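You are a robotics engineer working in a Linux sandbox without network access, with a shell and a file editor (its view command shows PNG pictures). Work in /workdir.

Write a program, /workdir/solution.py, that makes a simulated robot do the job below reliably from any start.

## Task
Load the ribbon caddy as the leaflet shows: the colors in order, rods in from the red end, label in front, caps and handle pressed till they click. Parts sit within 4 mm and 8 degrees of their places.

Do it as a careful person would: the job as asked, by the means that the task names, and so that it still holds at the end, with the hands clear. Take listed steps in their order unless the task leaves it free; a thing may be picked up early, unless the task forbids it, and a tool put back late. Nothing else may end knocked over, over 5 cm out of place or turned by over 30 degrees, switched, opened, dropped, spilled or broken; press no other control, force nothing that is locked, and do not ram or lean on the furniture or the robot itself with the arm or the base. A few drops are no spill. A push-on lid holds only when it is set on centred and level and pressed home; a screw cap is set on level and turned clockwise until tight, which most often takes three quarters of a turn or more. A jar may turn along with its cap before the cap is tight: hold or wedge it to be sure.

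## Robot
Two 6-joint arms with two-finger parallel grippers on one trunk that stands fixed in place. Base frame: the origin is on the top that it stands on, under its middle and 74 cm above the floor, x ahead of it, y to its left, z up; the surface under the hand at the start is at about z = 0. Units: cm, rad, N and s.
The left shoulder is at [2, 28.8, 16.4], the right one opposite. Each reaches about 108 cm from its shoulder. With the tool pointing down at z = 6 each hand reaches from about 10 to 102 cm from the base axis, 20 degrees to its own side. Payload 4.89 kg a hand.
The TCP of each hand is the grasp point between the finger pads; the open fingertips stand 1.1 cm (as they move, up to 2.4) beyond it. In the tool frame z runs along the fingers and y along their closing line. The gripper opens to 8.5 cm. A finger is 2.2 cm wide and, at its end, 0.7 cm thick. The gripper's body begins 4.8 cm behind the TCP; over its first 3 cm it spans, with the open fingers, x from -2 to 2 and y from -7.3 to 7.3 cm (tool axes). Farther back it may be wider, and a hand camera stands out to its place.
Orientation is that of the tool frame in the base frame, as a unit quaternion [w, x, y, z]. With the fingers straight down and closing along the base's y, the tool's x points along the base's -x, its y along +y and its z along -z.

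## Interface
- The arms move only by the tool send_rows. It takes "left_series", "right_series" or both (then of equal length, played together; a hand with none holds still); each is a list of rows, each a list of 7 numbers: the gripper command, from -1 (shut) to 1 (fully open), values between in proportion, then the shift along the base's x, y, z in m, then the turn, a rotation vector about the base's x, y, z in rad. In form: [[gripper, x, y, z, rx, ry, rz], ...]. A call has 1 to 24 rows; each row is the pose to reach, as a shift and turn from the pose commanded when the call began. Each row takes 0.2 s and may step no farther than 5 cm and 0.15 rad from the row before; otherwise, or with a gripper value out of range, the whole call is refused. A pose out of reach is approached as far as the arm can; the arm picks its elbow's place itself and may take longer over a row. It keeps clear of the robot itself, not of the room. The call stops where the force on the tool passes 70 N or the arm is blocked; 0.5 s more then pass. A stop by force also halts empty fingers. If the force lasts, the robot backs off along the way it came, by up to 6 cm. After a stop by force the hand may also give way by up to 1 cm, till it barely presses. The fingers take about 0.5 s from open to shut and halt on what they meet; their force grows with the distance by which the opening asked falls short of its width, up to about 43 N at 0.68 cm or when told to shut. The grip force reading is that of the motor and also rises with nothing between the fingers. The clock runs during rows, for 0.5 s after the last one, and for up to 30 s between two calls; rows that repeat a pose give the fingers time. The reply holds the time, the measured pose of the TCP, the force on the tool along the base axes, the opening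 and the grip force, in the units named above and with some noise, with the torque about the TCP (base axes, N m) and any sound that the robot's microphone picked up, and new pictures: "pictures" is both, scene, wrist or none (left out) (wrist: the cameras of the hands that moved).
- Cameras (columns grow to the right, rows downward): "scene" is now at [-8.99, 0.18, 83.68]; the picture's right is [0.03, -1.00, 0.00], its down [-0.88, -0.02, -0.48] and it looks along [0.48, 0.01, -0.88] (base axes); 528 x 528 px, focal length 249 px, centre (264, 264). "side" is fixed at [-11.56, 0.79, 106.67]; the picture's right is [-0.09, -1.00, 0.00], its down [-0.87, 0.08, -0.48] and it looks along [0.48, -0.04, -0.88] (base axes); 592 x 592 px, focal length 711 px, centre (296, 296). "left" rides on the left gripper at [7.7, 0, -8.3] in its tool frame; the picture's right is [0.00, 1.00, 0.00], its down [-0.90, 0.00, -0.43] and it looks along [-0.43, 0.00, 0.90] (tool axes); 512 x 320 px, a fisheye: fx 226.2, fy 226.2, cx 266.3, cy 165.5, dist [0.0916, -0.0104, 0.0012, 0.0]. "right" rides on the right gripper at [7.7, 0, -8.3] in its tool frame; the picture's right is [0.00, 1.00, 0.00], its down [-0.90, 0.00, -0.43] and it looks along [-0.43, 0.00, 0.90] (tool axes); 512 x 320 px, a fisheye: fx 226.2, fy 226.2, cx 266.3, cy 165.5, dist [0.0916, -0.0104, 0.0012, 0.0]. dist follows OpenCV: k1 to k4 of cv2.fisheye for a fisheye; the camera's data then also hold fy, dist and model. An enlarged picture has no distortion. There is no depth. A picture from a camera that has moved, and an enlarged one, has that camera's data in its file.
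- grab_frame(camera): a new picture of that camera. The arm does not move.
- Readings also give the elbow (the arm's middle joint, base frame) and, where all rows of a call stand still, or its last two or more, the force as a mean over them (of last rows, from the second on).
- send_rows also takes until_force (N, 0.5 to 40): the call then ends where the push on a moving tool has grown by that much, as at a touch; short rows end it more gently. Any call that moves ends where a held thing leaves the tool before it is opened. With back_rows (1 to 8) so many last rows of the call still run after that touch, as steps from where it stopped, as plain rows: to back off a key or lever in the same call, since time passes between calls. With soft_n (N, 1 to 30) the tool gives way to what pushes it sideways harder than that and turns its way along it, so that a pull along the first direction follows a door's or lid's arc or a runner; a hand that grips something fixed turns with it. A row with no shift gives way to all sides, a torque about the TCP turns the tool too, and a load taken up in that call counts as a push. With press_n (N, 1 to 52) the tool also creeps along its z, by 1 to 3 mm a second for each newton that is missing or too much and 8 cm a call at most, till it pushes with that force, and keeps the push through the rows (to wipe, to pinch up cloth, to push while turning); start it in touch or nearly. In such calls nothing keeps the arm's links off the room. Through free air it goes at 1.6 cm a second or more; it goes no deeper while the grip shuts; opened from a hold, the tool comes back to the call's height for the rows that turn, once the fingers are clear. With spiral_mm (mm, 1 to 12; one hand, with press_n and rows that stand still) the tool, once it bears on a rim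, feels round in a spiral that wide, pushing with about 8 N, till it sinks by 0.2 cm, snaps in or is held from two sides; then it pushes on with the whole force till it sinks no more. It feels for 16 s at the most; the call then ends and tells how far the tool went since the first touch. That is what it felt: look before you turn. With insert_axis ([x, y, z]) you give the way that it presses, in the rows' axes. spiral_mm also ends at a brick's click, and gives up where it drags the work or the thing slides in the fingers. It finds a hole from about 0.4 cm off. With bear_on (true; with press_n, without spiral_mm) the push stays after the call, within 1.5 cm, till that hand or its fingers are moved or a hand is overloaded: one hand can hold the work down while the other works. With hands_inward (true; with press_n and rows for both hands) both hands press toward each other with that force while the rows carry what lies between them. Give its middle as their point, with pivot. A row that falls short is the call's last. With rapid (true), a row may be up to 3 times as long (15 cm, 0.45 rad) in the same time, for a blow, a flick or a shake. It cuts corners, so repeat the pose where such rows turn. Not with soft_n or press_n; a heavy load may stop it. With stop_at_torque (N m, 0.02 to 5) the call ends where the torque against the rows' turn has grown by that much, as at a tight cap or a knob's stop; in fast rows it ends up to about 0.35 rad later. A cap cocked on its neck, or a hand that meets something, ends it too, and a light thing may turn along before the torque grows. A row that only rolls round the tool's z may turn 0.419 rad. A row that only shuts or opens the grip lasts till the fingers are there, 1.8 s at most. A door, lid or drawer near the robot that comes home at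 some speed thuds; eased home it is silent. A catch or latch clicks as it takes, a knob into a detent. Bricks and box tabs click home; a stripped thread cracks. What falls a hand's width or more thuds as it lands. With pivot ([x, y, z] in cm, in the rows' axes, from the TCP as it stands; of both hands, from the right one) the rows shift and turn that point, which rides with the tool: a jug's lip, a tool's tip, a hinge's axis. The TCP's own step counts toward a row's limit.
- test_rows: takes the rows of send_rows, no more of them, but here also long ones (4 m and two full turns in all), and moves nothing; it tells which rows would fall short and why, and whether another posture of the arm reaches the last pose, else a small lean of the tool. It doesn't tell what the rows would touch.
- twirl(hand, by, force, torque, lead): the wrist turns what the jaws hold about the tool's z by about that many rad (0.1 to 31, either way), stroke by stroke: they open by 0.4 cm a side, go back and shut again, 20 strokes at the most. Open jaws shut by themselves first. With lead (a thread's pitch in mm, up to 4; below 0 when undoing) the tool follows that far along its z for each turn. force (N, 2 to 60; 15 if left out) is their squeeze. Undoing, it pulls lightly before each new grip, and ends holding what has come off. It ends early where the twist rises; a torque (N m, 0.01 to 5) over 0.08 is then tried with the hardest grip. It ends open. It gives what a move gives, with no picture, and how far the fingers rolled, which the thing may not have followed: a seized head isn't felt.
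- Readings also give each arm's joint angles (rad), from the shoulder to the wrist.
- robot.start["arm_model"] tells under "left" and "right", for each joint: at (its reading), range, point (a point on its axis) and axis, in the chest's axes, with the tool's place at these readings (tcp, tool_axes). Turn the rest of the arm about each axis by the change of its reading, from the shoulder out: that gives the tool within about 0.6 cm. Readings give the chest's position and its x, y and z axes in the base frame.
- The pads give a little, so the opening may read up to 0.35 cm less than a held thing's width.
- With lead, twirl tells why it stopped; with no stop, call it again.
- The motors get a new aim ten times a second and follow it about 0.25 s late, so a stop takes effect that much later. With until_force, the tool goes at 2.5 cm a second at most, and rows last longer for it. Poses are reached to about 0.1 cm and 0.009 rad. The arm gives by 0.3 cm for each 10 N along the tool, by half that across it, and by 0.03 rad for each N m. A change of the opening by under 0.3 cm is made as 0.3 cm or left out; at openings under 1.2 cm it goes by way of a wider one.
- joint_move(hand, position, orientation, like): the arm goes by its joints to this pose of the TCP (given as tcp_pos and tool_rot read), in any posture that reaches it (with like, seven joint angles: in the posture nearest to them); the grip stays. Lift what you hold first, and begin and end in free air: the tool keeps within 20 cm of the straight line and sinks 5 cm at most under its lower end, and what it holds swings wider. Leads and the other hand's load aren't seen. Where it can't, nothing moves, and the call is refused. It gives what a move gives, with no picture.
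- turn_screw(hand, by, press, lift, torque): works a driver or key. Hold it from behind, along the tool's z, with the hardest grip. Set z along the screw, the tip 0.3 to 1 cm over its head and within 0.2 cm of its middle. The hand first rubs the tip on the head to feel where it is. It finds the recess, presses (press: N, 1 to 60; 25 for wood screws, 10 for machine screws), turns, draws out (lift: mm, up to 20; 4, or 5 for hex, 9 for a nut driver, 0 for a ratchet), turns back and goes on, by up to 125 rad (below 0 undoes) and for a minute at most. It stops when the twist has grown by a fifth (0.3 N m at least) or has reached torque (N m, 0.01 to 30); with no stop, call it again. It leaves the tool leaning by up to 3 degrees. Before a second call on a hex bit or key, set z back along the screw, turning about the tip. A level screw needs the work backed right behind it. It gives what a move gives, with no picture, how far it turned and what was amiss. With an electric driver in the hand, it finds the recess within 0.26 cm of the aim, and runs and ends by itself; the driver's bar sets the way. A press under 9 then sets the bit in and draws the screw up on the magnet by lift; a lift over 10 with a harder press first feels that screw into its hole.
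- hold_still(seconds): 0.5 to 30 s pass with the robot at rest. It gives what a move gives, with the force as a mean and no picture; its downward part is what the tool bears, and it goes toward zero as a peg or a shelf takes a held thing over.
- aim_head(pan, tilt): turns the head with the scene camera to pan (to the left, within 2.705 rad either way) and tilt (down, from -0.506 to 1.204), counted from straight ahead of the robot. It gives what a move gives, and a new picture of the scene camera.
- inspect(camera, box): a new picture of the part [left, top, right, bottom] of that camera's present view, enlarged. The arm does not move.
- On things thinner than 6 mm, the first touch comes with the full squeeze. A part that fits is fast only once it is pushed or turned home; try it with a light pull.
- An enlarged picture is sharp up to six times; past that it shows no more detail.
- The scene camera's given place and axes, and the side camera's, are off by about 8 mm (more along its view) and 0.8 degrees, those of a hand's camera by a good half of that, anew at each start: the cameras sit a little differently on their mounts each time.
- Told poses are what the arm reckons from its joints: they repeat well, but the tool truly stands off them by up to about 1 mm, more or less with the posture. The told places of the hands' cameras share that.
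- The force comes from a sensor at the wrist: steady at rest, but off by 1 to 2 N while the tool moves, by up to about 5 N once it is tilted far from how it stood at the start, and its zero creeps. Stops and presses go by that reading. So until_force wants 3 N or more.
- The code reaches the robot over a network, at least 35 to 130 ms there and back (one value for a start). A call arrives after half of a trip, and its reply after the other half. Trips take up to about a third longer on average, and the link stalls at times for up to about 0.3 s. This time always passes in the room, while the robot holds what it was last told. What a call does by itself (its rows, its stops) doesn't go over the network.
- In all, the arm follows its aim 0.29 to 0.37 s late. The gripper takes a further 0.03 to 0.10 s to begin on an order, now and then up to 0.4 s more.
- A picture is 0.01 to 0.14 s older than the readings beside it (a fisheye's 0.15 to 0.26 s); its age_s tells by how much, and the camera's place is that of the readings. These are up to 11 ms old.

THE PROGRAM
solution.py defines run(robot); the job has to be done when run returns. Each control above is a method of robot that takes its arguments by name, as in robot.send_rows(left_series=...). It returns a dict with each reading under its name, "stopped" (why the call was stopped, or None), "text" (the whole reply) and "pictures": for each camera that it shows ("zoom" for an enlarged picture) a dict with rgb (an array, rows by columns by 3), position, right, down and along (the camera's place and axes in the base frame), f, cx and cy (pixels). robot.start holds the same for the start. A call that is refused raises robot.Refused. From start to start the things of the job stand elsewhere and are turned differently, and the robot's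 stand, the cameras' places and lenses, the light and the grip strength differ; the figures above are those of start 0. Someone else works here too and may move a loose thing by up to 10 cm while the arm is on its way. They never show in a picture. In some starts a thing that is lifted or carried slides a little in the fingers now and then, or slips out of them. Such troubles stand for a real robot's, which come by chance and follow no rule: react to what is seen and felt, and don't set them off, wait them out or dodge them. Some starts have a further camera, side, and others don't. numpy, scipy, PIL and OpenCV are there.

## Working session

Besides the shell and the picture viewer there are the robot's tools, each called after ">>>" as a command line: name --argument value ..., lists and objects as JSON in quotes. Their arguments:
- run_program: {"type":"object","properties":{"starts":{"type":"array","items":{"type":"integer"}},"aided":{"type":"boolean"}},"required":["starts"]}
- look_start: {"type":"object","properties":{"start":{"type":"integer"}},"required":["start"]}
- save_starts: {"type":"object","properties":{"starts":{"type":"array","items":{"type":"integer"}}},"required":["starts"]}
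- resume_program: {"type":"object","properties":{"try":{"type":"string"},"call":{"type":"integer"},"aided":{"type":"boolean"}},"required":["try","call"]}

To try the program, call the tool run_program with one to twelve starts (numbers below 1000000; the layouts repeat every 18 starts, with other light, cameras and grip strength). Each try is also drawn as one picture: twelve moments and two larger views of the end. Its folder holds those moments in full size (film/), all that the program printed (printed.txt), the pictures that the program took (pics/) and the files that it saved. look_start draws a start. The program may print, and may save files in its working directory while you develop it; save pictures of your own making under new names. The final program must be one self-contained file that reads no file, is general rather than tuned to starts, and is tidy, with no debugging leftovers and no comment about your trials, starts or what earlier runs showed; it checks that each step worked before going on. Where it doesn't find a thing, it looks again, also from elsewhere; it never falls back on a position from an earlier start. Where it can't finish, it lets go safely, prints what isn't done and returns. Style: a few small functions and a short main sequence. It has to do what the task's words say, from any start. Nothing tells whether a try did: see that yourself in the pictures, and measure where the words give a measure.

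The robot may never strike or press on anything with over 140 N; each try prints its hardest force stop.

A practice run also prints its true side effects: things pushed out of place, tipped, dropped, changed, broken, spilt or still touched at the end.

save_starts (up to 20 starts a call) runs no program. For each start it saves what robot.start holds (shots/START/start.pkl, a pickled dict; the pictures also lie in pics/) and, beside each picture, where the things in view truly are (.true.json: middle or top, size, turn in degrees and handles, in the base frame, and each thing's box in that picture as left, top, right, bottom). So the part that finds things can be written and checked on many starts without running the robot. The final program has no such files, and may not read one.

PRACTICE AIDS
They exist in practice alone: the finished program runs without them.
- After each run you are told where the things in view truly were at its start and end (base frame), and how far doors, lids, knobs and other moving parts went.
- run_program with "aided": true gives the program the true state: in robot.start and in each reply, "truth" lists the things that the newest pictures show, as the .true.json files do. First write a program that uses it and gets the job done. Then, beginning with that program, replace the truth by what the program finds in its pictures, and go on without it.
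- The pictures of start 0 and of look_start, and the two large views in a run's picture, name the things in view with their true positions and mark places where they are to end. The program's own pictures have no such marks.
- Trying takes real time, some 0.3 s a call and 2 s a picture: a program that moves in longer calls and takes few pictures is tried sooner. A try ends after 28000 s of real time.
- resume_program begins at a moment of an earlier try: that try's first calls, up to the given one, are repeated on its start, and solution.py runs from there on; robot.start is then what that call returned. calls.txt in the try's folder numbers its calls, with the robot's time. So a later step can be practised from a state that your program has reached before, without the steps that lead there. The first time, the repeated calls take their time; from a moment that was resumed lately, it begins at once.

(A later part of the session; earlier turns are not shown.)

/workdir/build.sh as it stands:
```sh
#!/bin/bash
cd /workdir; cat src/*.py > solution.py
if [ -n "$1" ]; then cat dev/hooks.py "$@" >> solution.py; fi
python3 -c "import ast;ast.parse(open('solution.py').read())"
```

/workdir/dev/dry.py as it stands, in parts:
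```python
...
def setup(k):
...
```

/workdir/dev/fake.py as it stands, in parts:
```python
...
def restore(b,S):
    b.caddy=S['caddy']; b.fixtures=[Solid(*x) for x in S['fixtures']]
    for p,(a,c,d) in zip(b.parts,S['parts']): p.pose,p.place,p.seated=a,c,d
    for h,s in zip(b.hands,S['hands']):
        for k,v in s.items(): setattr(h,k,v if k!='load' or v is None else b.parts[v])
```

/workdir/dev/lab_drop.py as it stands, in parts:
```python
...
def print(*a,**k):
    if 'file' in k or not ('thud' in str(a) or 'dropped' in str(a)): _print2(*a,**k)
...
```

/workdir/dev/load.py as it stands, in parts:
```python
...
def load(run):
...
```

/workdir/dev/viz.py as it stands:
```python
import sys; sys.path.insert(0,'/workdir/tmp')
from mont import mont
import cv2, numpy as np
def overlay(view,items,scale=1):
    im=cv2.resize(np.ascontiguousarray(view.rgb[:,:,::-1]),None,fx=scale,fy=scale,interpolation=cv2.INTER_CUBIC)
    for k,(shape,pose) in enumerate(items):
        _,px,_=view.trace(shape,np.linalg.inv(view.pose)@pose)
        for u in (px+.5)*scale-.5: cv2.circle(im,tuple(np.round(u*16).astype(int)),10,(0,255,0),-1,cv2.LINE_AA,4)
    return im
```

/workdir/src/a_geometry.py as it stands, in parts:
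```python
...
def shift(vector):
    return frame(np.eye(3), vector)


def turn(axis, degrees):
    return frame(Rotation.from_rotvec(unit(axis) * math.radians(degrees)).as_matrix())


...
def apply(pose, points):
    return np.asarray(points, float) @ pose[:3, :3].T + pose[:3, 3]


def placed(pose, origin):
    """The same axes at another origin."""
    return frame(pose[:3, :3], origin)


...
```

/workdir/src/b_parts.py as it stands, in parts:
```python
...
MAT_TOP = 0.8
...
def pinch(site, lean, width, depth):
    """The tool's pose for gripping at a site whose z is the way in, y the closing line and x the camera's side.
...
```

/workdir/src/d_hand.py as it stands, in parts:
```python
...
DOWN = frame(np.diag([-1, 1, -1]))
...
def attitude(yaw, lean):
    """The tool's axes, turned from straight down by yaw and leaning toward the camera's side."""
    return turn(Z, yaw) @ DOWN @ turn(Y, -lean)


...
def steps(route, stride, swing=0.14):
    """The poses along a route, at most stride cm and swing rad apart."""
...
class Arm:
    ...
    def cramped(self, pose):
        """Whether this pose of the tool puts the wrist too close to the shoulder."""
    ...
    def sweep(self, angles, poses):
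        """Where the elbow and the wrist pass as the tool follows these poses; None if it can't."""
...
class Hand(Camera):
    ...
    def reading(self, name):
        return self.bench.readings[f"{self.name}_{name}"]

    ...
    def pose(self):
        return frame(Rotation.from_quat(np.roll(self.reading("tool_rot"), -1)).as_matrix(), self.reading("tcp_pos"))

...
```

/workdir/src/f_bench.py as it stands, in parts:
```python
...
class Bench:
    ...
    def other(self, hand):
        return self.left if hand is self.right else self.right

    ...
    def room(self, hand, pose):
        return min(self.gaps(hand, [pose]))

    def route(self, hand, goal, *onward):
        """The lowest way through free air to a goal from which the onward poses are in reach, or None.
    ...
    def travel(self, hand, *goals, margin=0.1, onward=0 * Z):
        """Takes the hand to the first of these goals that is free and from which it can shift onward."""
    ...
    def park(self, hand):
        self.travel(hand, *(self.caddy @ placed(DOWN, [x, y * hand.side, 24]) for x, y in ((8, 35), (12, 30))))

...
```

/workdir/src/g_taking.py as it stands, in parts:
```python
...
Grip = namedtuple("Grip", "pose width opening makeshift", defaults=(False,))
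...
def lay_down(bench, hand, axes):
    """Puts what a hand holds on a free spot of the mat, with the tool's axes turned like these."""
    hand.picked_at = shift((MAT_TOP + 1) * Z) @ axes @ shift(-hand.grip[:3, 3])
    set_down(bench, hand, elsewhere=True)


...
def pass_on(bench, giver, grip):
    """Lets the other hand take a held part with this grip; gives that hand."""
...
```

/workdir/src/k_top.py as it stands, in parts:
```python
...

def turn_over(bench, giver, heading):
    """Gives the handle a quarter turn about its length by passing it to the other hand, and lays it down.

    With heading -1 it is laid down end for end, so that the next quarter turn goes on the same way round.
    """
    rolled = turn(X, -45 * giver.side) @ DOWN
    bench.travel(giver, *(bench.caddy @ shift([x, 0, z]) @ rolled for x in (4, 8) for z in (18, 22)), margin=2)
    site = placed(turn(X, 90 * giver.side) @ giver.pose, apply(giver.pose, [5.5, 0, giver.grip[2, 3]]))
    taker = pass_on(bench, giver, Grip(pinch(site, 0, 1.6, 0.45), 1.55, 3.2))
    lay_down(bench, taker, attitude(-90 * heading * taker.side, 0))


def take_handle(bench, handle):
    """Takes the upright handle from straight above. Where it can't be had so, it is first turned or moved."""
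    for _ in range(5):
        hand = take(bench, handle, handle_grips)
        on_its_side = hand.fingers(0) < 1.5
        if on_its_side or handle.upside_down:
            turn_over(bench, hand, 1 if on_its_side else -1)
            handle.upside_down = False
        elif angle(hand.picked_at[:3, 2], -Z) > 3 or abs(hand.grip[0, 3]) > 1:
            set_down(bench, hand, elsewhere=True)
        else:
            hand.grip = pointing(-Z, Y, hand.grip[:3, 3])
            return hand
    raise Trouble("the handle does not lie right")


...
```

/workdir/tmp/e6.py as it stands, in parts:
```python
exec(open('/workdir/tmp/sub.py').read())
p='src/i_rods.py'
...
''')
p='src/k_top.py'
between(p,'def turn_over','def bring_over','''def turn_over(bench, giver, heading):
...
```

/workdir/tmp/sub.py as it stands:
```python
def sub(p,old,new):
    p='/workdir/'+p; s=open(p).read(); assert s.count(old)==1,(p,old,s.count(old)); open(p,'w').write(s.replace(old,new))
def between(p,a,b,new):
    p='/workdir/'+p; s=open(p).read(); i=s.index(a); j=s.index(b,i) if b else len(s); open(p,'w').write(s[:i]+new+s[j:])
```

```bash
cd /workdir && cat dev/hooks.py dev/lab1.py dev/par.py dev/fake.py dev/dry.py dev/lab_drop.py; ls runs | tail -15; tail -40 runs/043*/printed.txt; ls runs/043*
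```

```text
# ================= development hooks
import pickle as _pickle, inspect as _inspect, traceback as _tb
_TR=[]; _LOG=[]; _TAG=['']; _N=[0]; _B=[None]
np.set_printoptions(precision=2,suppress=True,linewidth=200)
_look=Camera.look
def _truth(b):
    T=b.readings.get('truth'); return T['things'] if isinstance(T,dict) else T
def _look2(self,point,span,blockers=()):
    v=_look(self,point,span,blockers); b=self.bench
    _LOG.append(dict(tag=_inspect.stack()[1].function,step=_TAG[0],call=_N[0],cam=self.name,rgb=v.rgb,pose=v.pose,focal=v.focal,centre=v.centre,blockers=[tuple(x) for x in v.blockers],point=np.array(point),
        truth=_truth(b),tools={h.name:h.pose for h in b.hands},grips={h.name:h.grip for h in b.hands},openings={h.name:h.reading('opening') for h in b.hands},caddy=getattr(self,'caddy',None),time=b.readings['time_s'],corr=self.correction,white=self.white))
    return v
Camera.look=_look2
_call=Bench.call
def _call2(self,control,**k):
    _N[0]+=1; _B[0]=self
    r=_call(self,control,**k)
    if control=='test_rows' and 'fall short' in r['text']:
        h=self.left if 'left_series' in k else self.right
        _TR.append(dict(call=_N[0],hand=h.name,q=h.reading('joint angles'),pose=h.pose,rows=list(k.values())[0],text=r['text'],other=self.other(h).reading('joint angles')))
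    snd=[(a,r[a]) for a in r if 'sound' in a or 'heard' in a]
    if snd: print('  [%d] sound'%_N[0],snd)
    if r.get('stopped') and 'as much as' not in r['stopped']: print('  [%d] stopped'%_N[0],r['stopped'])
    return r
Bench.call=_call2
def _state(b):
    return dict(caddy=b.caddy,fixtures=[tuple(x) for x in b.fixtures],parts=[(p.pose,p.place,p.seated) for p in b.parts],call=_N[0],
        hands=[dict(correction=h.correction,white=h.white,caddy=h.caddy,width=h.width,grip=h.grip,held_width=h.held_width,picked_at=h.picked_at,mount=h.mount,load=b.parts.index(h.load) if h.load else None) for h in b.hands])
_STATES={}
def _mark(b,name):
    _TAG[0]=name; _STATES[name]=_state(b); print('== %s call %d t %.0f'%(name,_N[0],b.readings['time_s']))
def _save(b,robot):
    st={k:v for k,v in b.robot.start.items()}
    _pickle.dump(dict(views=_LOG,tests=_TR,caddy=b.caddy,states=_STATES,start=st,truth=_truth(b)),open('log.pkl','wb'))
def _wrap(name,after):
    f=globals()[name]
    def g(*a,**k):
        r=f(*a,**k); after(r,*a,**k); return r
    globals()[name]=g
_OUT=open('trace.txt','w')
def _t(*a): print('[%d]'%_N[0],*a,file=_OUT,flush=True)
_cl=check_load
def check_load(hand,*a,**k):
    g=hand.grip; r=_cl(hand,*a,**k); _t('load',hand.name,'moved',(hand.grip-g)[:3,3],np.degrees(rotvec(hand.grip@inv(g))),'at',hand.grip[:3,3]); return r
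_sc=sight_cap
def sight_cap(hand):
    g=hand.grip; _sc(hand); _t('load cap moved',(hand.grip-g)[:3,3])
_fing=Hand.fingers
def _fing2(self,w):
    r=_fing(self,w)
    if w==0: _t('shut',self.name,r,self.reading('finger_force'))
    return r
Hand.fingers=_fing2
_push=Hand.push
def _push2(self,goal,*a,**k):
    r=_push(self,goal,*a,**k); _t('push',self.name,_inspect.stack()[1].function,'left %.2f'%r,'F',np.array(self.reading('wrist_force'))); return r
Hand.push=_push2
_wrap('refit_caddy',lambda r,v,g:_t('caddy %.2f'%r.quality,(r.pose-g)[:3,3],'%.2f'%np.degrees(rotvec(r.pose@inv(g))[2])))
_fit=fit
def fit(*a,**k):
    r=_fit(*a,**k)
    if _inspect.stack()[1].function=='check_seat': _t('seat %.2f %.2f'%(r.quality,apart(r.pose,a[2])))
    return r
_wrap('sight_tip',lambda r,*a:_t('tip',r))
_wrap('locate',lambda r,s,v,g,*a,**k:_t('locate',[n for n,x in globals().items() if x is s][0],'%.2f'%r.quality,(r.pose-g)[:3,3]))
_wrap('take_stock',lambda r,b:_t('missing',[p.name for p in b.parts if p.pose is None]))
_print=print
def print(*a,**k):
    if 'file' in k: return _print(*a,**k)
    _t(*a)
    if not str(a[0]).startswith(('==','seat')) and 'snap' not in str(a): _print(_TAG[0],'[%d]'%_N[0],*a)
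_persist=persist
def persist(b,step,*a):
    _mark(b,(a[1][0].name+(str(sum(p.seated for p in a[1])) if len(a[1])>1 else '')) if a else 'stock'); return _persist(b,step,*a)
_run=run
def run(robot):
    try: _run(robot)
    finally: _mark(_B[0],'end'); _save(_B[0],robot); _print('clicks',_B[0].clicks)

_RESUME=None
def _bench(robot,run,name):
    """restore the state of an earlier run"""
    L=_pickle.load(open('/workdir/runs/%s/log.pkl'%run,'rb')); now=dict(robot.start)
    class R:
        start=L['start']
        def __getattr__(s,a): return getattr(robot,a)
    b=Bench(R()); b.readings.update(now); S=L['states'][name]
    b.caddy=S['caddy']; b.fixtures=[Solid(*x) for x in S['fixtures']]
    for p,(a,c,d) in zip(b.parts,S['parts']): p.pose,p.place,p.seated=a,c,d
    for h,s in zip(b.hands,S['hands']):
        for k,v in s.items(): setattr(h,k,v if k!='load' or v is None else b.parts[v])
    _N[0]=S['call']; return b

_pr=press
def press(b,ways,limit):
    h=next(iter(ways)); z=h.pose[2,3]; _pr(b,ways,limit); _t('press',limit,'dz %.2f'%(h.pose[2,3]-z),'z %.2f'%(h.pose@h.grip)[2,3],h.reading('moment'))
def run(robot):
    b=_bench(robot,_RUN,'handle'); _B[0]=b
    try:
        if _DROPPED: b.handle.place=np.array(_DROPPED)
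        persist(b,seat_one,seat_handle,[b.handle]); withdraw(b)
    finally: _mark(b,'end'); _save(b,robot)
_RUN='042_start111'; _DROPPED=[41.4,-14.5,1.5]
# kinematic stand-in for planner tests
class Fake:
    def __init__(s,k):
        s.start=pickle.load(open(f'/workdir/shots/{k}/start.pkl','rb')); s.r={a:b for a,b in s.start.items()}; s.r['stopped']=None
        ch=frame(np.transpose(s.r['chest axes']),s.r['chest position']); s.arms={h:Arm(s.r['arm_model'][h],ch) for h in('left','right')}; s.n=0
    def test_rows(s,**k): s.n+=1; return {'text':'every row is in reach'}
    def send_rows(s,**k):
        if 'spiral_mm' in k: k={h:[[r[0],0,0,-.015,0,0,0] for r in k[h]] for h in k if 'series' in h}
        for h in ('left','right'):
            if h+'_series' not in k: continue
            A=s.arms[h]; q=np.array(s.r[h+'_joint angles']); P=frame(Rotation.from_quat(np.roll(s.r[h+'_tool_rot'],-1)).as_matrix(),s.r[h+'_tcp_pos'])
            for row in k[h+'_series']:
                pose=placed(twist([0,0,0,*row[4:]])@P,P[:3,3]+100*np.array(row[1:4]))
                for _ in range(4):
                    tool,pt,ax=A.stance(q); miss=np.r_[(pose-tool)[:3,3]/30,rotvec(pose@inv(tool))]
                    q=np.clip(q+np.linalg.lstsq(np.hstack([np.cross(ax,tool[:3,3]-pt)/30,ax]).T,miss,rcond=1e-3)[0],*A.limits)
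            s.r[h+'_joint angles']=list(q); s.r[h+'_tcp_pos']=list(pose[:3,3]); s.r[h+'_tool_rot']=list(np.roll(Rotation.from_matrix(pose[:3,:3]).as_quat(),1)); s.r[h+'_opening']=(row[0]+1)*4.26
            s.r[h+'_elbow']=pt[3]
        return dict(s.r)
from tr import truth
def fake_bench(k):
    b=Bench(Fake(k)); T=truth(k)
    rod=max((t for t in T if 'headed' in t['name']),key=lambda t:t['centre'][0])['centre']
    b.caddy=shift([rod[0]+10.8,rod[1]+.25,0]); b.fixtures=WALLS+moved(LEAFLET.solids,shift([14.55,0,.5])@turn(Y,30))
    for h in b.hands: h.caddy=b.caddy
    return b,T

def restore(b,S):
    b.caddy=S['caddy']; b.fixtures=[Solid(*x) for x in S['fixtures']]
    for p,(a,c,d) in zip(b.parts,S['parts']): p.pose,p.place,p.seated=a,c,d
    for h,s in zip(b.hands,S['hands']):
        for k,v in s.items(): setattr(h,k,v if k!='load' or v is None else b.parts[v])
# dry run of the whole job on the kinematic stand-in; vision is replaced by the model
exec(open('/workdir/dev/load.py').read()); exec(open('/workdir/dev/fake.py').read())
import time
Fake.Refused=KeyError
def reelpose(t,c):
    P=shift(t['centre'])
    if t['tilt']>3:
        l=np.subtract(t['centre'],c[:3,3]); d=np.array([np.sign(l[0])*(l[0]<-15 or l[0]>10.5),np.sign(l[1])*(abs(l[1])>29),0.]); d=unit(d+[0,1e-3*l[1],0]); P=P@turn(np.cross(Z,d),t['tilt'])
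    return P
def setup(k):
    b,T=fake_bench(k)
    for r in b.reels:
        t=[t for t in T if t['name'].startswith(r.name.split()[0]+' satin')]
        if t: r.pose=reelpose(t[0],b.caddy)
    for p,t in zip(b.rods,[t for t in T if 'headed' in t['name']]): p.pose=shift(t['centre'])@ALONG_ROW@shift(-10.4*Z)
    for p,t in zip(b.caps,[t for t in T if 'cap' in t['name'].split()]): p.pose=shift(t['centre'])
    for t in T:
        if 'label' in t['name']: b.label.pose=shift(t['centre'])
        if 'handle' in t['name']: b.handle.pose=shift(t['centre'])@(turn(Z,t['yaw']+90) if t['tilt']<45 else turn(Z,-3)@turn(Y,90))
    for p in b.parts:
        if p.pose is not None: p.place=apply(p.pose,p.kind.shape.middle)
    b.hpose=b.handle.pose
    for h in b.hands: b.park(h)
    return b,T
examine=lambda *a:True
check_load=lambda *a,**k:None
sight_cap=lambda *a:None
caddy_moved=lambda h:False
def check_seat(hand,part,shape,seat,*a): part.pose,part.seated=seat,True
Camera.look=lambda *a,**k:None
def relocate(b,h): b.regard(h,apply(b.caddy,4*Z),28,30,[])
locate=lambda shape,view,guess,*a,**k:Fit(guess,1)
sight_rod=lambda h:h.caddy
sight_tip=lambda *a:0*Z
def press(b,*a): b.clicks+=1
_wd=Hand.wiggle_down
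def wd(s,*a): _wd(s,*a); s.bench.clicks+=1
Hand.wiggle_down=wd
def search(b,p):
    if p.name=='handle': p.pose=b.hpose; return
    if p.name!='rod': raise Trouble('lost '+p.name)
_rel=Hand.release
def rel(s,o):
    p=s.load; _rel(s,o)
    if p.name=='handle': s.bench.hpose=p.pose
Hand.release=rel
_grasp=Hand.grasp
def grasp(s,part,pose,width):
    s.tmp=1.4 if part.name=='handle' and abs((inv(s.pose)@pose)[1,0])<.7 else width; s.hold=True; _grasp(s,part,pose,width); s.hold=False
Hand.grasp=grasp
_f=Hand.fingers
Hand.fingers=lambda s,w:_f(s,s.tmp if w==0 and (s.load or getattr(s,'hold',0)) else w)
_sd=set_down
def set_down(b,h,**k):
    print('   set down',h.load.name); h.push=lambda g,*a:h.move(shift(-3*Z)@h.pose); _sd(b,h,**k); del h.push
def job(b):
    if os.environ.get('LATE'):
        for i,r in enumerate(b.reels): r.pose,r.seated=b.caddy@shift([ROW_X if i<5 else -ROW_X,(i%5-2)*3.3,ROD_Z])@ALONG_ROW,True
    todo=[(seat_reel,r) for r in b.reels]+[(seat_rod,r) for r in sorted(b.rods,key=lambda r:-r.place[0])]+[(seat_cap,c) for c in b.caps]+[(seat_handle,b.handle),(seat_label,b.label)]
    for step,p in todo:
        if p.seated: continue
        if p.pose is None: print('   missing',p.name); p.pose=shift(-50*Z); p.seated=True; continue
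        at=p.pose[:2,3].round(1); t0=time.time()
        for n in range(2):
            try: step(b,p); break
            except Trouble as e:
                import traceback; print('  ',p.name,at,'FAIL',e,[f.name for f in traceback.extract_tb(e.__traceback__)][1:])
        else:
            p.pose=shift(-50*Z); p.seated=True
            for h in b.hands:
                h.load=None; h.lift(10)
        if time.time()-t0>8: print('  ',p.name,at,'%.0fs'%(time.time()-t0))
if __name__=='__main__':
  for k in map(int,sys.argv[1:]):
    b,T=setup(k); t0=time.time(); print('layout',k,b.caddy[:2,3]); job(b)

# every kind of part is let fall once, somewhere along its carry
_move=Hand.move; _TODO={'rod':1,'cap':1,'handle':1,'label':1}; _RNG=[None]
def _move2(self,*route,**k):
    if self.load and _TODO.get(self.load.name) and not k and sum(apart(a,b) for a,b in itertools.pairwise([self.pose,*route]))>12 and _RNG[0].random()<(.6 if self.load.name!='label' else 1):
        _TODO[self.load.name]-=1; poses=steps([self.pose,*route],2); n=int(_RNG[0].uniform(0.05,.8)*len(poses))
        _move(self,*poses[:n+1:2]); print('let fall',self.load.name,apply(inv(self.caddy),(self.pose@self.grip)[:3,3]).round()); self.fingers(4); self.bench.call('hold_still',seconds=1)
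        raise Trouble('dropped')
    return _move(self,*route,**k)
Hand.move=_move2
_persist2=persist
def persist(b,step,*a):
    if a and a[1][0].name=='label':
        try: _mark(b,'label'); step(b,*a)
        except Trouble: recover(b); survey(b,b.label.place*(1,1,0)+2*Z,[LABELS])
        return
    try: _persist2(b,step,*a)
    except Trouble as e: print('GAVE UP'); withdraw(b)
_print2=print
def print(*a,**k):
    if 'file' in k or not ('thud' in str(a) or 'dropped' in str(a)): _print2(*a,**k)
_run2=run
def run(robot):
    _RNG[0]=np.random.default_rng(int(1e4*abs(sum(robot.start['pictures']['scene']['position']))))
    _run2(robot)
041_start102
041_start103
041_start104
041_start105
041_start106
041_start107
042_start108
042_start109
042_start110
042_start111
042_start112
042_start113
042_start114
042_start115
043_start111
handle [622]   [622] stopped stopped in row 3 (right hand): it sank and bears again, or is held from two sides; the commanded pose is now the measured one
handle [643] Trying again: the handle does not click.
handle [702] Trying again: the left hand finds no free way.
handle [718] Trying again: the left hand finds no free way.
handle [734] Trying again: the left hand finds no free way.
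handle [750] Trying again: the left hand finds no free way.
handle [766] Trying again: the left hand finds no free way.
Traceback (most recent call last):
  File "solution.py", line 1749, in run
    persist(b,seat_one,seat_handle,[b.handle]); withdraw(b)
    ~~~~~~~^^^^^^^^^^^^^^^^^^^^^^^^^^^^^^^^^^^
  File "solution.py", line 1722, in persist
    _mark(b,(a[1][0].name+(str(sum(p.seated for p in a[1])) if len(a[1])>1 else '')) if a else 'stock'); return _persist(b,step,*a)
                                                                                                                ~~~~~~~~^^^^^^^^^^^
  File "solution.py", line 1617, in persist
    raise Trouble("a step failed six times")
<run_path>.Trouble: a step failed six times
calls.txt
film
film.png
log.pkl
pics
printed.txt
solution.py
trace.txt
```

```bash
cd /workdir && cat > tmp/e1.py <<'EOF'
exec(open('/workdir/tmp/sub.py').read())
between('src/k_top.py','def turn_over','def take_handle','''def turn_over(bench, giver, degrees):
    """Turns the handle about its length by passing it to the other hand, and lays it down."""
    rolled = turn(X, -degrees / 2 * giver.side) @ DOWN
    bench.travel(giver, *(bench.caddy @ shift([x, 0, z]) @ rolled for x in (4, 8, 0) for z in (18, 22, 26)), margin=2)
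    site = placed(turn(X, degrees * giver.side) @ giver.pose, apply(giver.pose, [5.5, 0, giver.grip[2, 3]]))
    taker = pass_on(bench, giver, Grip(pinch(site, 0, 1.6, 0.45), 1.55, 3.2))
    taker.load.upside_down = False
    lay_down(bench, taker, attitude(-90 * taker.side, 0))


''')
sub('src/k_top.py','''            turn_over(bench, hand, 1 if on_its_side else -1)
            handle.upside_down = False
''','''            turn_over(bench, hand, 90 if on_its_side else 180)
''')
EOF
cat tmp/sub.py; python3 tmp/e1.py; sed -n 20,50p src/k_top.py; cat tmp/d4.py; cat dev/load.py
```

```text
def sub(p,old,new):
    p='/workdir/'+p; s=open(p).read(); assert s.count(old)==1,(p,old,s.count(old)); open(p,'w').write(s.replace(old,new))
def between(p,a,b,new):
    p='/workdir/'+p; s=open(p).read(); i=s.index(a); j=s.index(b,i) if b else len(s); open(p,'w').write(s[:i]+new+s[j:])
        for site in crosswise(hand, pose @ shift(1.7 * Z)):
            yield Grip(pinch(site, lean, 0.2, 1), 0.2, 2)


def turn_over(bench, giver, degrees):
    """Turns the handle about its length by passing it to the other hand, and lays it down."""
    rolled = turn(X, -degrees / 2 * giver.side) @ DOWN
    bench.travel(giver, *(bench.caddy @ shift([x, 0, z]) @ rolled for x in (4, 8, 0) for z in (18, 22, 26)), margin=2)
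    site = placed(turn(X, degrees * giver.side) @ giver.pose, apply(giver.pose, [5.5, 0, giver.grip[2, 3]]))
    taker = pass_on(bench, giver, Grip(pinch(site, 0, 1.6, 0.45), 1.55, 3.2))
    taker.load.upside_down = False
    lay_down(bench, taker, attitude(-90 * taker.side, 0))


def take_handle(bench, handle):
    """Takes the upright handle from straight above. Where it can't be had so, it is first turned or moved."""
    for _ in range(5):
        hand = take(bench, handle, handle_grips)
        on_its_side = hand.fingers(0) < 1.5
        if on_its_side or handle.upside_down:
            turn_over(bench, hand, 90 if on_its_side else 180)
        elif angle(hand.picked_at[:3, 2], -Z) > 3 or abs(hand.grip[0, 3]) > 1:
            set_down(bench, hand, elsewhere=True)
        else:
            hand.grip = pointing(-Z, Y, hand.grip[:3, 3])
            return hand
    raise Trouble("the handle does not lie right")


def bring_over(bench, hand, spot):
    """Brings the held part above its opening at a spot of the caddy; gives its seat."""
exec(open('/workdir/dev/load.py').read())
ims=[]
for run,key in [('041_start100','rod'),('041_start102','rod'),('041_start103','rod'),('041_start107','rod'),('041_start105','cap'),('041_start106','cap')]:
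    L=load(run); V=L['views']
    I=[i for i,d in enumerate(V) if d['tag']=='regard' and abs(d['point'][2]-2)<.3 and key in d['step']]; i=I[-1] if key=='cap' else I[1]
    d=V[i]; im=cv2.resize(np.ascontiguousarray(d['rgb'][:,:,::-1]),(480,480),interpolation=cv2.INTER_AREA); cv2.putText(im,run+' %d'%i,(4,16),0,.5,(0,255,0),1); ims.append(im)
    T=true_of(d,'headed' if key=='rod' else 'rod cap')
    print(run,i,[(t['centre'],t['tilt'],t['yaw']) for t in T])
    S=sightings([d['view'],V[i+1]['view']],RODS,d['point'],12,3) if key=='rod' else sightings([d['view']],CAPS,d['point'],12,4)
    for n,P in S: print('    ',apply(P,(ROD if key=='rod' else CAP).middle).round(2),P[:3,2].round(2),P[:3,3].round(1))
cv2.imwrite('tmp/a.png',np.vstack([np.hstack(ims[k:k+3]) for k in (0,3)]))
import sys,pickle,glob,os
sys.path.insert(0,'/workdir/dev'); sys.path.insert(0,'/workdir/tmp')
exec(''.join(open(f).read() for f in sorted(glob.glob('/workdir/src/*.py'))))
from viz import overlay, mont
np.set_printoptions(precision=3,suppress=True,linewidth=200)
def load(run):
    L=pickle.load(open(f'/workdir/runs/{run}/log.pkl','rb'))
    for d in L['views']:
        d['view']=View(d['rgb'],d['pose'],d['focal'],d['centre'],[Solid(*b) for b in d['blockers']])
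    W={}
    for d in L['views']:
        if 'white' in d: d['view'].white=d['white']
        elif d['cam']!='scene' and d['tag']!='calibrate' and 'black reel' in L['states']:
            h=d['cam']
            if h not in W:
                S=L['states']['black reel']; corr=S['hands'][h=='right']['correction']
                wall = apply(S['caddy'] @ shift([0, WALL_OUT - 0.5, WALL_TOP]), np.linspace(-6.5 * X, 6.5 * X))
                W[h]=np.nanmedian([e['view'].colour(apply(e['pose']@inv(e['pose']@corr),wall)) for e in L['views'] if e['tag']=='calibrate' and e['cam']==h],axis=0)
            d['view'].white=W[h]
    return L
def recal(L):
    for h in('left','right'):
        V=[d['view'] for d in L['views'] if d['tag'] in('calibrate','cal') and d['cam']==h]
        if not V: continue
        c,s=solve_mount(V,L['caddy'])
        for d in L['views']:
            if d['cam']==h and d['tag'] not in('calibrate','cal'): d['view'].pose=d['view'].pose@inv(d['corr'])@c
def true_of(d,key):
    return [t for t in (d['truth'] or []) if key in t['name']]
```

```bash
cd /workdir && cat > tmp/d5.py <<'EOF'
__name__='x'
exec(open('/workdir/dev/dry.py').read())
for k in (0,4,6,13,3):
  for y in (-16,20):
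    b,T=setup(k)
    for p in b.parts[:-2]: p.pose=None
    b.hpose=b.handle.pose=b.caddy@shift([9,y,1.5]); b.handle.upside_down=True
    try:
        h=take_handle(b,b.handle); print(k,y,'ok',h.name,(h.pose@h.grip)[:3,2])
    except Trouble as e:
        import traceback; print(k,y,'FAIL',e,[(f.name,f.lineno) for f in traceback.extract_tb(e.__traceback__)][1:])
EOF
time python3 tmp/d5.py
```

```text
   set down handle
0 -16 ok left [ 0. -0.  1.]
   set down handle
0 20 ok right [-0.  0.  1.]
   set down handle
4 -16 ok left [-0. -0.  1.]
   set down handle
4 20 ok right [-0. -0.  1.]
   set down handle
6 -16 ok left [-0. -0.  1.]
   set down handle
6 20 ok right [-0.  0.  1.]
13 -16 FAIL the left hand finds no free way [('take_handle', 1506), ('turn_over', 1495), ('pass_on', 1136), ('travel', 878)]
   set down handle
13 20 ok right [-0.  0.  1.]
   set down handle
3 -16 ok left [-0. -0.  1.]
   set down handle
3 20 ok right [-0. -0.  1.]
real	0m13.695s
user	0m13.573s
sys	0m0.136s
```

```bash
cd /workdir && cat > tmp/e1.py <<'EOF'
exec(open('/workdir/tmp/sub.py').read())
sub('src/k_top.py','''    bench.travel(giver, *(bench.caddy @ shift([x, 0, z]) @ rolled for x in (4, 8, 0) for z in (18, 22, 26)), margin=2)
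''','''    bench.travel(giver, *(placed(rolled, [bench.caddy[0, 3] + x, 0, z]) for x in (7, 3) for z in (18, 22)), margin=2)
''')
EOF
python3 tmp/e1.py; sed -i 's/for k in (0,4,6,13,3):/for k,side in itertools.product((0,4,6,13,3),(0,1)):/; s/b.handle.upside_down=True/b.handle.upside_down=not side; b.hpose=b.handle.pose=b.hpose@turn(Y,90*side)/' tmp/d5.py; time python3 tmp/d5.py | grep -v "set down"
```

```text
0 -16 FAIL there is no free way to grip the handle [('take_handle', 1503), ('take', 1082), ('approach', 1071)]
0 20 FAIL the right hand finds no free way [('take_handle', 1506), ('turn_over', 1495), ('pass_on', 1136), ('travel', 878)]
0 -16 ok left [0. 0. 1.]
0 20 ok right [0. 0. 1.]
4 -16 FAIL the left hand finds no free way [('take_handle', 1506), ('turn_over', 1495), ('pass_on', 1136), ('travel', 878)]
4 20 FAIL there is no free way to grip the handle [('take_handle', 1503), ('take', 1082), ('approach', 1071)]
4 -16 ok left [0. 0. 1.]
4 20 ok right [0. 0. 1.]
6 -16 FAIL there is no free way to grip the handle [('take_handle', 1503), ('take', 1082), ('approach', 1071)]
6 20 FAIL there is no free way to grip the handle [('take_handle', 1503), ('take', 1082), ('approach', 1071)]
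6 -16 ok left [0. 0. 1.]
6 20 ok right [0. 0. 1.]
13 -16 FAIL there is no free way to grip the handle [('take_handle', 1503), ('take', 1082), ('approach', 1071)]
13 20 FAIL the left hand finds no free way [('take_handle', 1506), ('turn_over', 1493), ('travel', 878)]
13 -16 ok left [0. 0. 1.]
13 20 ok right [0. 0. 1.]
3 -16 FAIL the left hand finds no free way [('take_handle', 1506), ('turn_over', 1495), ('pass_on', 1136), ('travel', 878)]
3 20 ok right [0. 0. 1.]
3 -16 ok left [0. 0. 1.]
3 20 ok right [0. 0. 1.]
real	0m56.367s
user	0m56.445s
sys	0m0.101s
```

```bash
cd /workdir && cat > tmp/d6.py <<'EOF'
__name__='x'
exec(open('/workdir/dev/dry.py').read())
b,T=setup(4)
h=b.left
print(h.arm.limits)
for roll in (60,75,90):
  print('roll',roll)
  for x in (32,36,40,44):
    row=[]
    for y in (-6,0,5,10,15):
        P=placed(turn(X,-roll*h.side)@DOWN,[x,y,20])
        j=h.arm.sweep(np.array(h.reading('joint angles')),[h.pose,*steps([h.pose,placed(DOWN,h.hub),placed(P,h.hub),P],4)])
        j2=h.arm.sweep(np.array(h.reading('joint angles')),[h.pose,*steps([h.pose,P],4)])
        row.append(('C' if h.arm.cramped(P) else '')+('n' if j is None else 'y')+('n' if j2 is None else 'y'))
    print(x,row)
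EOF
python3 tmp/d6.py
```

```text
[[-2.967 -1.658  0.     0.035 -1.152 -2.967 -3.054]
 [ 2.967  1.955  0.     2.862  4.765  2.967  3.054]]
roll 60
32 ['yy', 'yy', 'yy', 'yy', 'yy']
36 ['yy', 'yy', 'yy', 'yy', 'yy']
40 ['yy', 'yy', 'yy', 'yy', 'yy']
44 ['yy', 'yy', 'yy', 'yy', 'yy']
roll 75
32 ['yy', 'yy', 'yy', 'yy', 'yy']
36 ['yy', 'yy', 'yy', 'yy', 'yy']
40 ['yy', 'yy', 'yy', 'yy', 'yy']
44 ['yy', 'yy', 'yy', 'yy', 'yy']
roll 90
32 ['yy', 'yn', 'yn', 'yy', 'yy']
36 ['yy', 'yy', 'yn', 'yy', 'yy']
40 ['yy', 'yy', 'yn', 'yy', 'yy']
44 ['yy', 'yy', 'yn', 'yy', 'yy']
```

```bash
cd /workdir && cat > tmp/d7.py <<'EOF'
__name__='x'
exec(open('/workdir/dev/dry.py').read())
L=pickle.load(open('runs/043_start111/log.pkl','rb'))
print(len(L['tests']))
for t in L['tests'][:4]: print(t['call'],t['hand'],t['q'],t['pose'][:3,3],np.array(t['rows']).round(2),t['text'][:700])
EOF
python3 tmp/d7.py; grep -n "" runs/043_start111/trace.txt | tail -20
```

```text
0
29:[718] shut left 1.4 41.8
30:[718] Trying again: the left hand finds no free way.
31:[719] shut left 1.4 41.8
32:[726] caddy 0.80 [-0.01 -0.   -0.  ] -0.01
33:[733] caddy 0.80 [-0.01  0.02 -0.  ] 0.00
34:[734] shut left 1.4 42.0
35:[734] Trying again: the left hand finds no free way.
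36:[735] shut left 1.4 41.9
37:[742] caddy 0.79 [ 0.    0.02 -0.  ] 0.01
38:[749] caddy 0.80 [-0.01 -0.03 -0.  ] -0.01
39:[750] shut left 1.4 42.0
40:[750] Trying again: the left hand finds no free way.
41:[751] shut left 1.4 41.9
42:[758] caddy 0.80 [ 0.02  0.01 -0.  ] -0.01
43:[765] caddy 0.80 [-0.01 -0.01 -0.  ] -0.00
44:[766] shut left 1.4 41.8
45:[766] Trying again: the left hand finds no free way.
46:[767] shut left 1.4 42.2
47:[774] caddy 0.80 [-0.   -0.02 -0.  ] 0.02
48:[776] == end call 776 t 1337
```

```bash
cd /workdir && cat > tmp/d7.py <<'EOF'
__name__='x'
exec(open('/workdir/dev/dry.py').read())
L=pickle.load(open('runs/043_start111/log.pkl','rb'))
b,T=setup(111%18); restore(b,L['states']['end']); h=b.left
print(h.grip,b.caddy[:3,3],[(p.name,p.pose[:3,3]) for p in b.parts if not p.seated and p.pose is not None])
for yaw in (-90,90,60,45,30):
    h.picked_at = shift((MAT_TOP + 1) * Z) @ attitude(yaw,0) @ shift(-h.grip[:3, 3])
    middle = apply(h.picked_at @ h.grip, h.load.kind.shape.middle)
    spots = [apply(b.caddy, [x, y * h.side, 0]) for y in (24, 19, 28) for x in (9, 4, -2, -8)]
    poses = [shift((spot - middle) * (1, 1, 0)) @ h.picked_at for spot in spots]
    print(yaw,[ '%.1f%s%s'%(b.room(h,p),'C'*bool(h.arm.cramped(p)),'R'*bool(b.route(h,shift(3*Z)@p,p))) for p in poses])
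EOF
python3 tmp/d7.py; grep -n "" runs/043_start111/trace.txt | head -28; sed -n 675,702p runs/043_start111/calls.txt | cut -c1-200
```

```text
[[-0.     1.     0.     0.012]
 [ 1.     0.     0.004  0.   ]
 [ 0.004  0.    -1.     2.169]
 [ 0.     0.     0.     1.   ]] [34.661  2.005  0.05 ] [('label', array([ 22.95 , -15.253,   2.842]))]
-90 ['0.7R', '2.1R', '2.1R', '2.1R', '0.9R', '-0.3R', '-0.3R', '0.2R', '2.1R', '2.1R', '2.1R', '2.1R']
90 ['0.7R', '2.1R', '2.1R', '2.1R', '0.9R', '-0.3R', '-0.3R', '0.2R', '2.1R', '2.1R', '2.1R', '2.1R']
60 ['0.8R', '2.1R', '2.1R', '2.1R', '0.3R', '0.1R', '0.3R', '2.1R', '1.6R', '2.1R', '2.1R', '2.1R']
45 ['1.4R', '2.1R', '2.1R', '2.1R', '-0.2R', '0.4R', '2.1R', '2.1R', '1.6R', '2.1R', '2.1R', '2.1R']
30 ['1.7R', '2.1R', '2.1R', '2.1R', '-1.3R', '0.9R', '1.9R', '2.1R', '2.0R', '2.1R', '2.1R', '2.1R']
1:[578] == handle call 578 t 1044
2:[583] caddy 0.81 [ 0.05 -0.01 -0.  ] 0.04
3:[595] push right take left 0.02 F [-0.5  0.5  0.7]
4:[597] shut right 1.6 42.0
5:[599] shut right 1.6 41.8
6:[604] load right moved [-0.03  0.05 -0.09] [ 0.04 -0.21 -0.21] at [-0.01  0.05  1.94]
7:[606] push right feel_in left 0.04 F [-0.5  0.9  0.7]
8:[621] press 22 dz -0.67 z 10.47 [-0.14, -0.02, 0.05]
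9:[622]   [622] stopped stopped in row 3 (right hand): it sank and bears again, or is held from two sides; the commanded pose is now the measured one
10:[636] press 32 dz -0.04 z 10.38 [-0.02, -0.05, 0.05]
11:[638] shut right 1.6 41.7
12:[641] push right set_down left 1.01 F [-0.7  0.7  1.3]
13:[643] Trying again: the handle does not click.
14:[650] caddy 0.81 [ 0.13 -0.22  0.  ] -0.95
15:[657] caddy 0.80 [0.   0.02 0.  ] 0.01
16:[669] push right take left 0.03 F [-0.7  1.1  0.4]
17:[671] shut right 1.6 41.4
18:[673] shut right 1.6 42.0
19:[678] push left pass_on left 0.00 F [1.1 3.7 2.4]
20:[679] shut left 1.4 41.9
21:[684] push left set_down left 0.65 F [ 0.3 -0.2  0.8]
22:[698] push left take left -0.01 F [-0.9  0.3  1.6]
23:[700] shut left 1.4 41.5
24:[702] shut left 1.4 42.3
25:[702] Trying again: the left hand finds no free way.
26:[703] shut left 1.4 41.8
27:[710] caddy 0.80 [ 0.01 -0.02  0.  ] -0.01
28:[717] caddy 0.81 [ 0. -0. -0.] 0.01
675 1131.5 s send_rows
676 1132.6 s send_rows
677 1134.0 s send_rows
678 1134.0 s test_rows
679 1136.0 s send_rows
680 1136.0 s test_rows
681 1139.6 s send_rows
682 1139.7 s test_rows
683 1143.6 s send_rows
684 1143.6 s inspect
685 1143.8 s test_rows
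686 1147.7 s send_rows
687 1147.8 s test_rows
688 1149.7 s send_rows
689 1149.8 s test_rows
690 1153.8 s send_rows
691 1153.8 s inspect
692 1153.9 s test_rows
693 1156.7 s send_rows
694 1156.7 s inspect
695 1156.8 s test_rows
696 1159.3 s send_rows
697 1159.3 s inspect
698 1164.5 s test_rows
699 1168.0 s send_rows
700 1168.0 s inspect
701 1168.3 s test_rows
702 1170.2 s send_rows
```

```bash
cd /workdir && cat > tmp/d7.py <<'EOF'
__name__='x'
exec(open('/workdir/dev/dry.py').read())
L=pickle.load(open('runs/043_start111/log.pkl','rb'))
b,T=setup(111%18); restore(b,L['states']['end']); h=b.left
rolled = turn(X, -45 * h.side) @ DOWN
for x in (4,8):
  for z in (18,22):
    p=b.caddy@shift([x,0,z])@rolled
    print(x,z,b.room(h,p),bool(b.route(h,p,p)))
print([ (s.pose[:3,3],s.half) for s in b.fixtures])
EOF
python3 tmp/d7.py; sed -n 703,720p runs/043_start111/calls.txt | cut -c1-200; grep -n "def turn_over" -A12 runs/043_start111/solution.py
```

```text
4 18 3 True
4 22 3 True
8 18 3 True
8 22 3 True
[(array([47.28 ,  1.005, 75.007]), array([ 12.5, 150. ,  75. ])), (array([-21.474,  77.649,  74.998]), array([80.  , 12.25, 75.  ])), (array([27.257,  3.707, 10.662]), array([ 5.95, 21.  , 15.  ])), (array([-11.008,  -6.34 ,   1.634]), array([0.8, 1.1, 0.5])), (array([-11.228,   6.458,   1.634]), array([0.8, 1.1, 0.5])), (array([-14.594,  -6.386,   1.608]), array([0.8, 1.1, 0.5])), (array([-14.814,   6.412,   1.565]), array([0.8, 1.1, 0.5]))]
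703 1174.1 s send_rows
704 1175.3 s send_rows
705 1176.4 s send_rows
706 1177.7 s send_rows
707 1178.7 s send_rows
708 1178.8 s test_rows
709 1183.1 s send_rows
710 1183.2 s test_rows
711 1186.9 s send_rows
712 1190.0 s send_rows
713 1191.2 s send_rows
714 1192.3 s send_rows
715 1193.6 s send_rows
716 1193.9 s test_rows
717 1198.6 s send_rows
718 1201.2 s send_rows
719 1202.3 s send_rows
720 1203.6 s send_rows
1490:def turn_over(bench, giver, heading):
1491-    """Gives the handle a quarter turn about its length by passing it to the other hand, and lays it down.
1492-
1493-    With heading -1 it is laid down end for end, so that the next quarter turn goes on the same way round.
1494-    """
1495-    rolled = turn(X, -45 * giver.side) @ DOWN
1496-    bench.travel(giver, *(bench.caddy @ shift([x, 0, z]) @ rolled for x in (4, 8) for z in (18, 22)), margin=2)
1497-    site = placed(turn(X, 90 * giver.side) @ giver.pose, apply(giver.pose, [5.5, 0, giver.grip[2, 3]]))
1498-    taker = pass_on(bench, giver, Grip(pinch(site, 0, 1.6, 0.45), 1.55, 3.2))
1499-    lay_down(bench, taker, attitude(-90 * heading * taker.side, 0))
1500-
1501-
1502-def take_handle(bench, handle):
```

```bash
cd /workdir && sed -n 730,756p runs/043_start111/calls.txt | cut -c1-200 | tr '\n' ';'; python3 - <<'EOF'
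import pickle,numpy as np
L=pickle.load(open('/workdir/runs/043_start111/log.pkl','rb'))
np.set_printoptions(precision=2,suppress=True)
for d in L['views'][-4:]: print(d['call'],d['tag'],d['tools']['left'][:3],d['tools']['right'][:3,3])
EOF
```

```text
730 1220.7 s test_rows;731 1222.7 s send_rows;732 1226.6 s send_rows;733 1227.7 s send_rows;734 1228.8 s send_rows;735 1230.2 s send_rows;736 1231.1 s send_rows;737 1232.0 s send_rows;738 1232.1 s test_rows;739 1236.3 s send_rows;740 1236.4 s test_rows;741 1240.1 s send_rows;742 1240.2 s test_rows;743 1244.1 s send_rows;744 1244.2 s inspect;745 1244.3 s test_rows;746 1248.3 s send_rows;747 1248.3 s test_rows;748 1250.3 s send_rows;749 1250.3 s test_rows;750 1254.3 s send_rows;751 1254.3 s inspect;752 1255.3 s send_rows;753 1256.3 s send_rows;754 1256.3 s test_rows;755 1258.2 s send_rows;756 1258.3 s test_rows;749 regard [[-1.    0.02 -0.   43.22]
 [ 0.02  1.    0.01 36.9 ]
 [ 0.    0.01 -1.   24.05]] [36.02  2.08 22.99]
758 regard [[-1.    0.02  0.   43.21]
 [ 0.02  1.   -0.   36.91]
 [-0.   -0.   -1.   24.04]] [36.09  2.02 22.94]
765 regard [[-1.    0.02  0.   43.24]
 [ 0.02  1.   -0.   36.89]
 [-0.   -0.   -1.   24.02]] [36.12  2.09 22.99]
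774 regard [[-1.    0.02 -0.01 43.25]
 [ 0.02  1.    0.01 36.87]
 [ 0.01  0.01 -1.   24.01]] [36.09  2.07 22.96]
```

View /workdir/runs/043_start111/film.png

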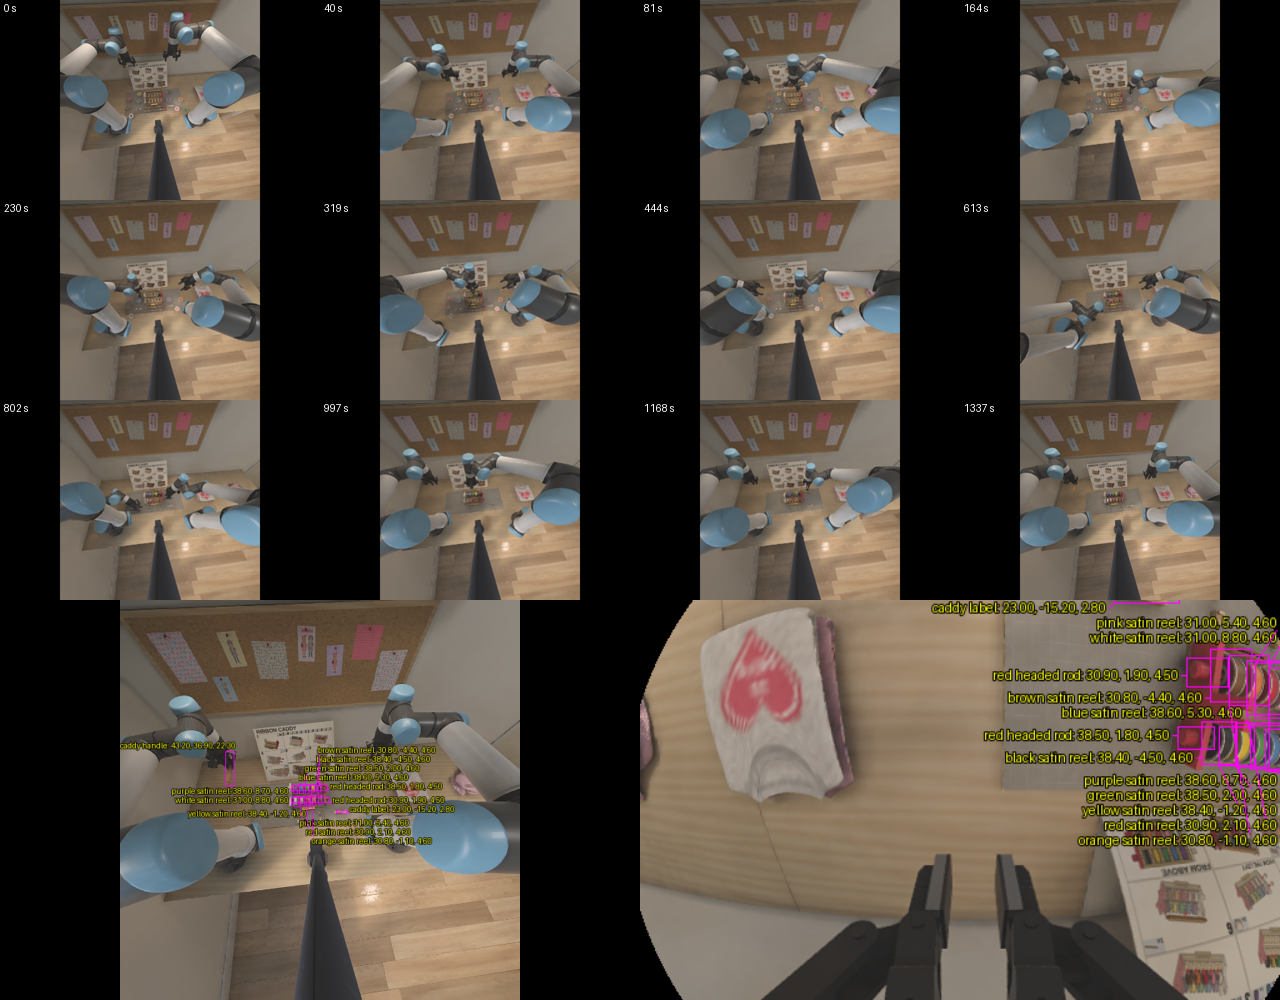

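```bash
cd /workdir && cat > tmp/e1.py <<'EOF'
exec(open('/workdir/tmp/sub.py').read())
between('src/k_top.py','def turn_over','def take_handle','''def turn_over(bench, giver, heading):
    """Gives the handle a quarter turn about its length by passing it to the other hand, and lays it down.

    With heading -1 it is laid down end for end, so that the next quarter turn goes on the same way round.
    """
    rolled = turn(X, -45 * giver.side) @ DOWN
    bench.park(bench.other(giver))
    bench.travel(giver, *(bench.caddy @ shift([x, 0, z]) @ rolled for x in (4, 8) for z in (18, 22)), margin=2)
    site = placed(turn(X, 90 * giver.side) @ giver.pose, apply(giver.pose, [5.5, 0, giver.grip[2, 3]]))
    taker = pass_on(bench, giver, Grip(pinch(site, 0, 1.6, 0.45), 1.55, 3.2))
    taker.load.upside_down = False
    lay_down(bench, taker, attitude(-90 * heading * taker.side, 0))


''')
sub('src/k_top.py','''            turn_over(bench, hand, 90 if on_its_side else 180)
''','''            turn_over(bench, hand, 1 if on_its_side else -1)
''')
EOF
python3 tmp/e1.py; sed -i 's/b.handle.upside_down=not side; b.hpose=b.handle.pose=b.hpose@turn(Y,90\*side)/b.handle.upside_down=not side; b.hpose=b.handle.pose=b.hpose@turn(Y,90 if side else 180)/' tmp/d5.py; time python3 tmp/d5.py | grep -v "set down"
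```

```text
0 -16 ok right [0. 0. 1.]
0 20 ok left [ 0. -0.  1.]
0 -16 ok left [0. 0. 1.]
0 20 ok right [0. 0. 1.]
4 -16 ok right [0. 0. 1.]
4 20 ok left [ 0. -0.  1.]
4 -16 ok left [0. 0. 1.]
4 20 ok right [0. 0. 1.]
6 -16 ok right [0. 0. 1.]
6 20 ok left [ 0. -0.  1.]
6 -16 ok left [0. 0. 1.]
6 20 ok right [0. 0. 1.]
13 -16 ok right [0. 0. 1.]
13 20 ok left [ 0. -0.  1.]
13 -16 ok left [0. 0. 1.]
13 20 ok right [0. 0. 1.]
3 -16 ok right [0. 0. 1.]
3 20 ok left [ 0. -0.  1.]
3 -16 ok left [0. 0. 1.]
3 20 ok right [0. 0. 1.]
real	0m28.710s
user	0m28.791s
sys	0m0.100s
```

```bash
cd /workdir && ./build.sh dev/lab1.py dev/par.py
```

```text
(no output)
```

>>> resume_program --try "042_start111" --call 612 --aided true

```text
start 111: the program ran to its end; ended at 1330 s after 184 calls; force stops 0; side effects: none; picture: runs/044_start111/film.png
truly, at the start (base frame, cm): purple satin reel middle [30.8, -14.4, 1.7], turned -2.0 degrees; blue satin reel middle [33.0, 19.3, 1.7], turned -90.0 degrees; green satin reel middle [16.8, -30.3, 1.4], turned -117.0 degrees; yellow satin reel middle [42.0, 18.8, 1.7], turned -90.0 degrees; black satin reel middle [40.7, -16.7, 1.7], turned -63.0 degrees; white satin reel middle [16.6, 26.9, 1.4], turned -84.0 degrees; pink satin reel middle [19.0, -21.7, 1.7], turned 4.0 degrees; red satin reel middle [36.6, 30.1, 1.7], turned -33.0 degrees; orange satin reel middle [29.7, -28.0, 1.7], turned -44.0 degrees; brown satin reel middle [26.6, 30.8, 1.7], turned -5.0 degrees; red headed rod middle [23.6, 2.1, 2.4], turned -180.0 degrees; red headed rod middle [20.0, 2.1, 2.4], turned -180.0 degrees; caddy label middle [23.0, -15.2, 2.8], turned -90.0 degrees; white rod cap middle [23.0, 17.3, 1.6], turned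 -90.0 degrees; white rod cap middle [23.0, 21.8, 1.6], turned -90.0 degrees; caddy handle middle [44.7, 2.3, 1.5], turned -90.0 degrees
truly, at the end (base frame, cm): purple satin reel middle [38.6, 8.8, 4.6], turned -1.0 degrees; blue satin reel middle [38.6, 5.5, 4.6], turned 179.0 degrees; green satin reel middle [38.5, 2.2, 4.6], turned 179.0 degrees; yellow satin reel middle [38.5, -1.1, 4.6], turned 179.0 degrees; black satin reel middle [38.4, -4.4, 4.6], turned -1.0 degrees; white satin reel middle [31.0, 8.9, 4.6], turned -1.0 degrees; pink satin reel middle [31.0, 5.5, 4.6], turned 179.0 degrees; red satin reel middle [30.9, 2.3, 4.6], turned -1.0 degrees; orange satin reel middle [30.9, -1.0, 4.6], turned -1.0 degrees; brown satin reel middle [30.8, -4.3, 4.6], turned -1.0 degrees; red headed rod middle [38.5, 1.9, 4.5], turned 179.0 degrees; red headed rod middle [30.9, 2.0, 4.5], turned 179.0 degrees; caddy label middle [23.0, -15.2, 2.8], turned -90.0 degrees; white rod cap middle [31.1, 13.0, 4.5], turned 179.0 degrees; white rod cap middle [38.7, 13.0, 4.5], turned 179.0 degrees; caddy handle middle [34.7, 2.2, 10.7], turned 89.0 degrees
handle [622]   [622] stopped stopped in row 3 (right hand): it sank and bears again, or is held from two sides; the commanded pose is now the measured one
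handle [643] Trying again: the handle does not click.
```

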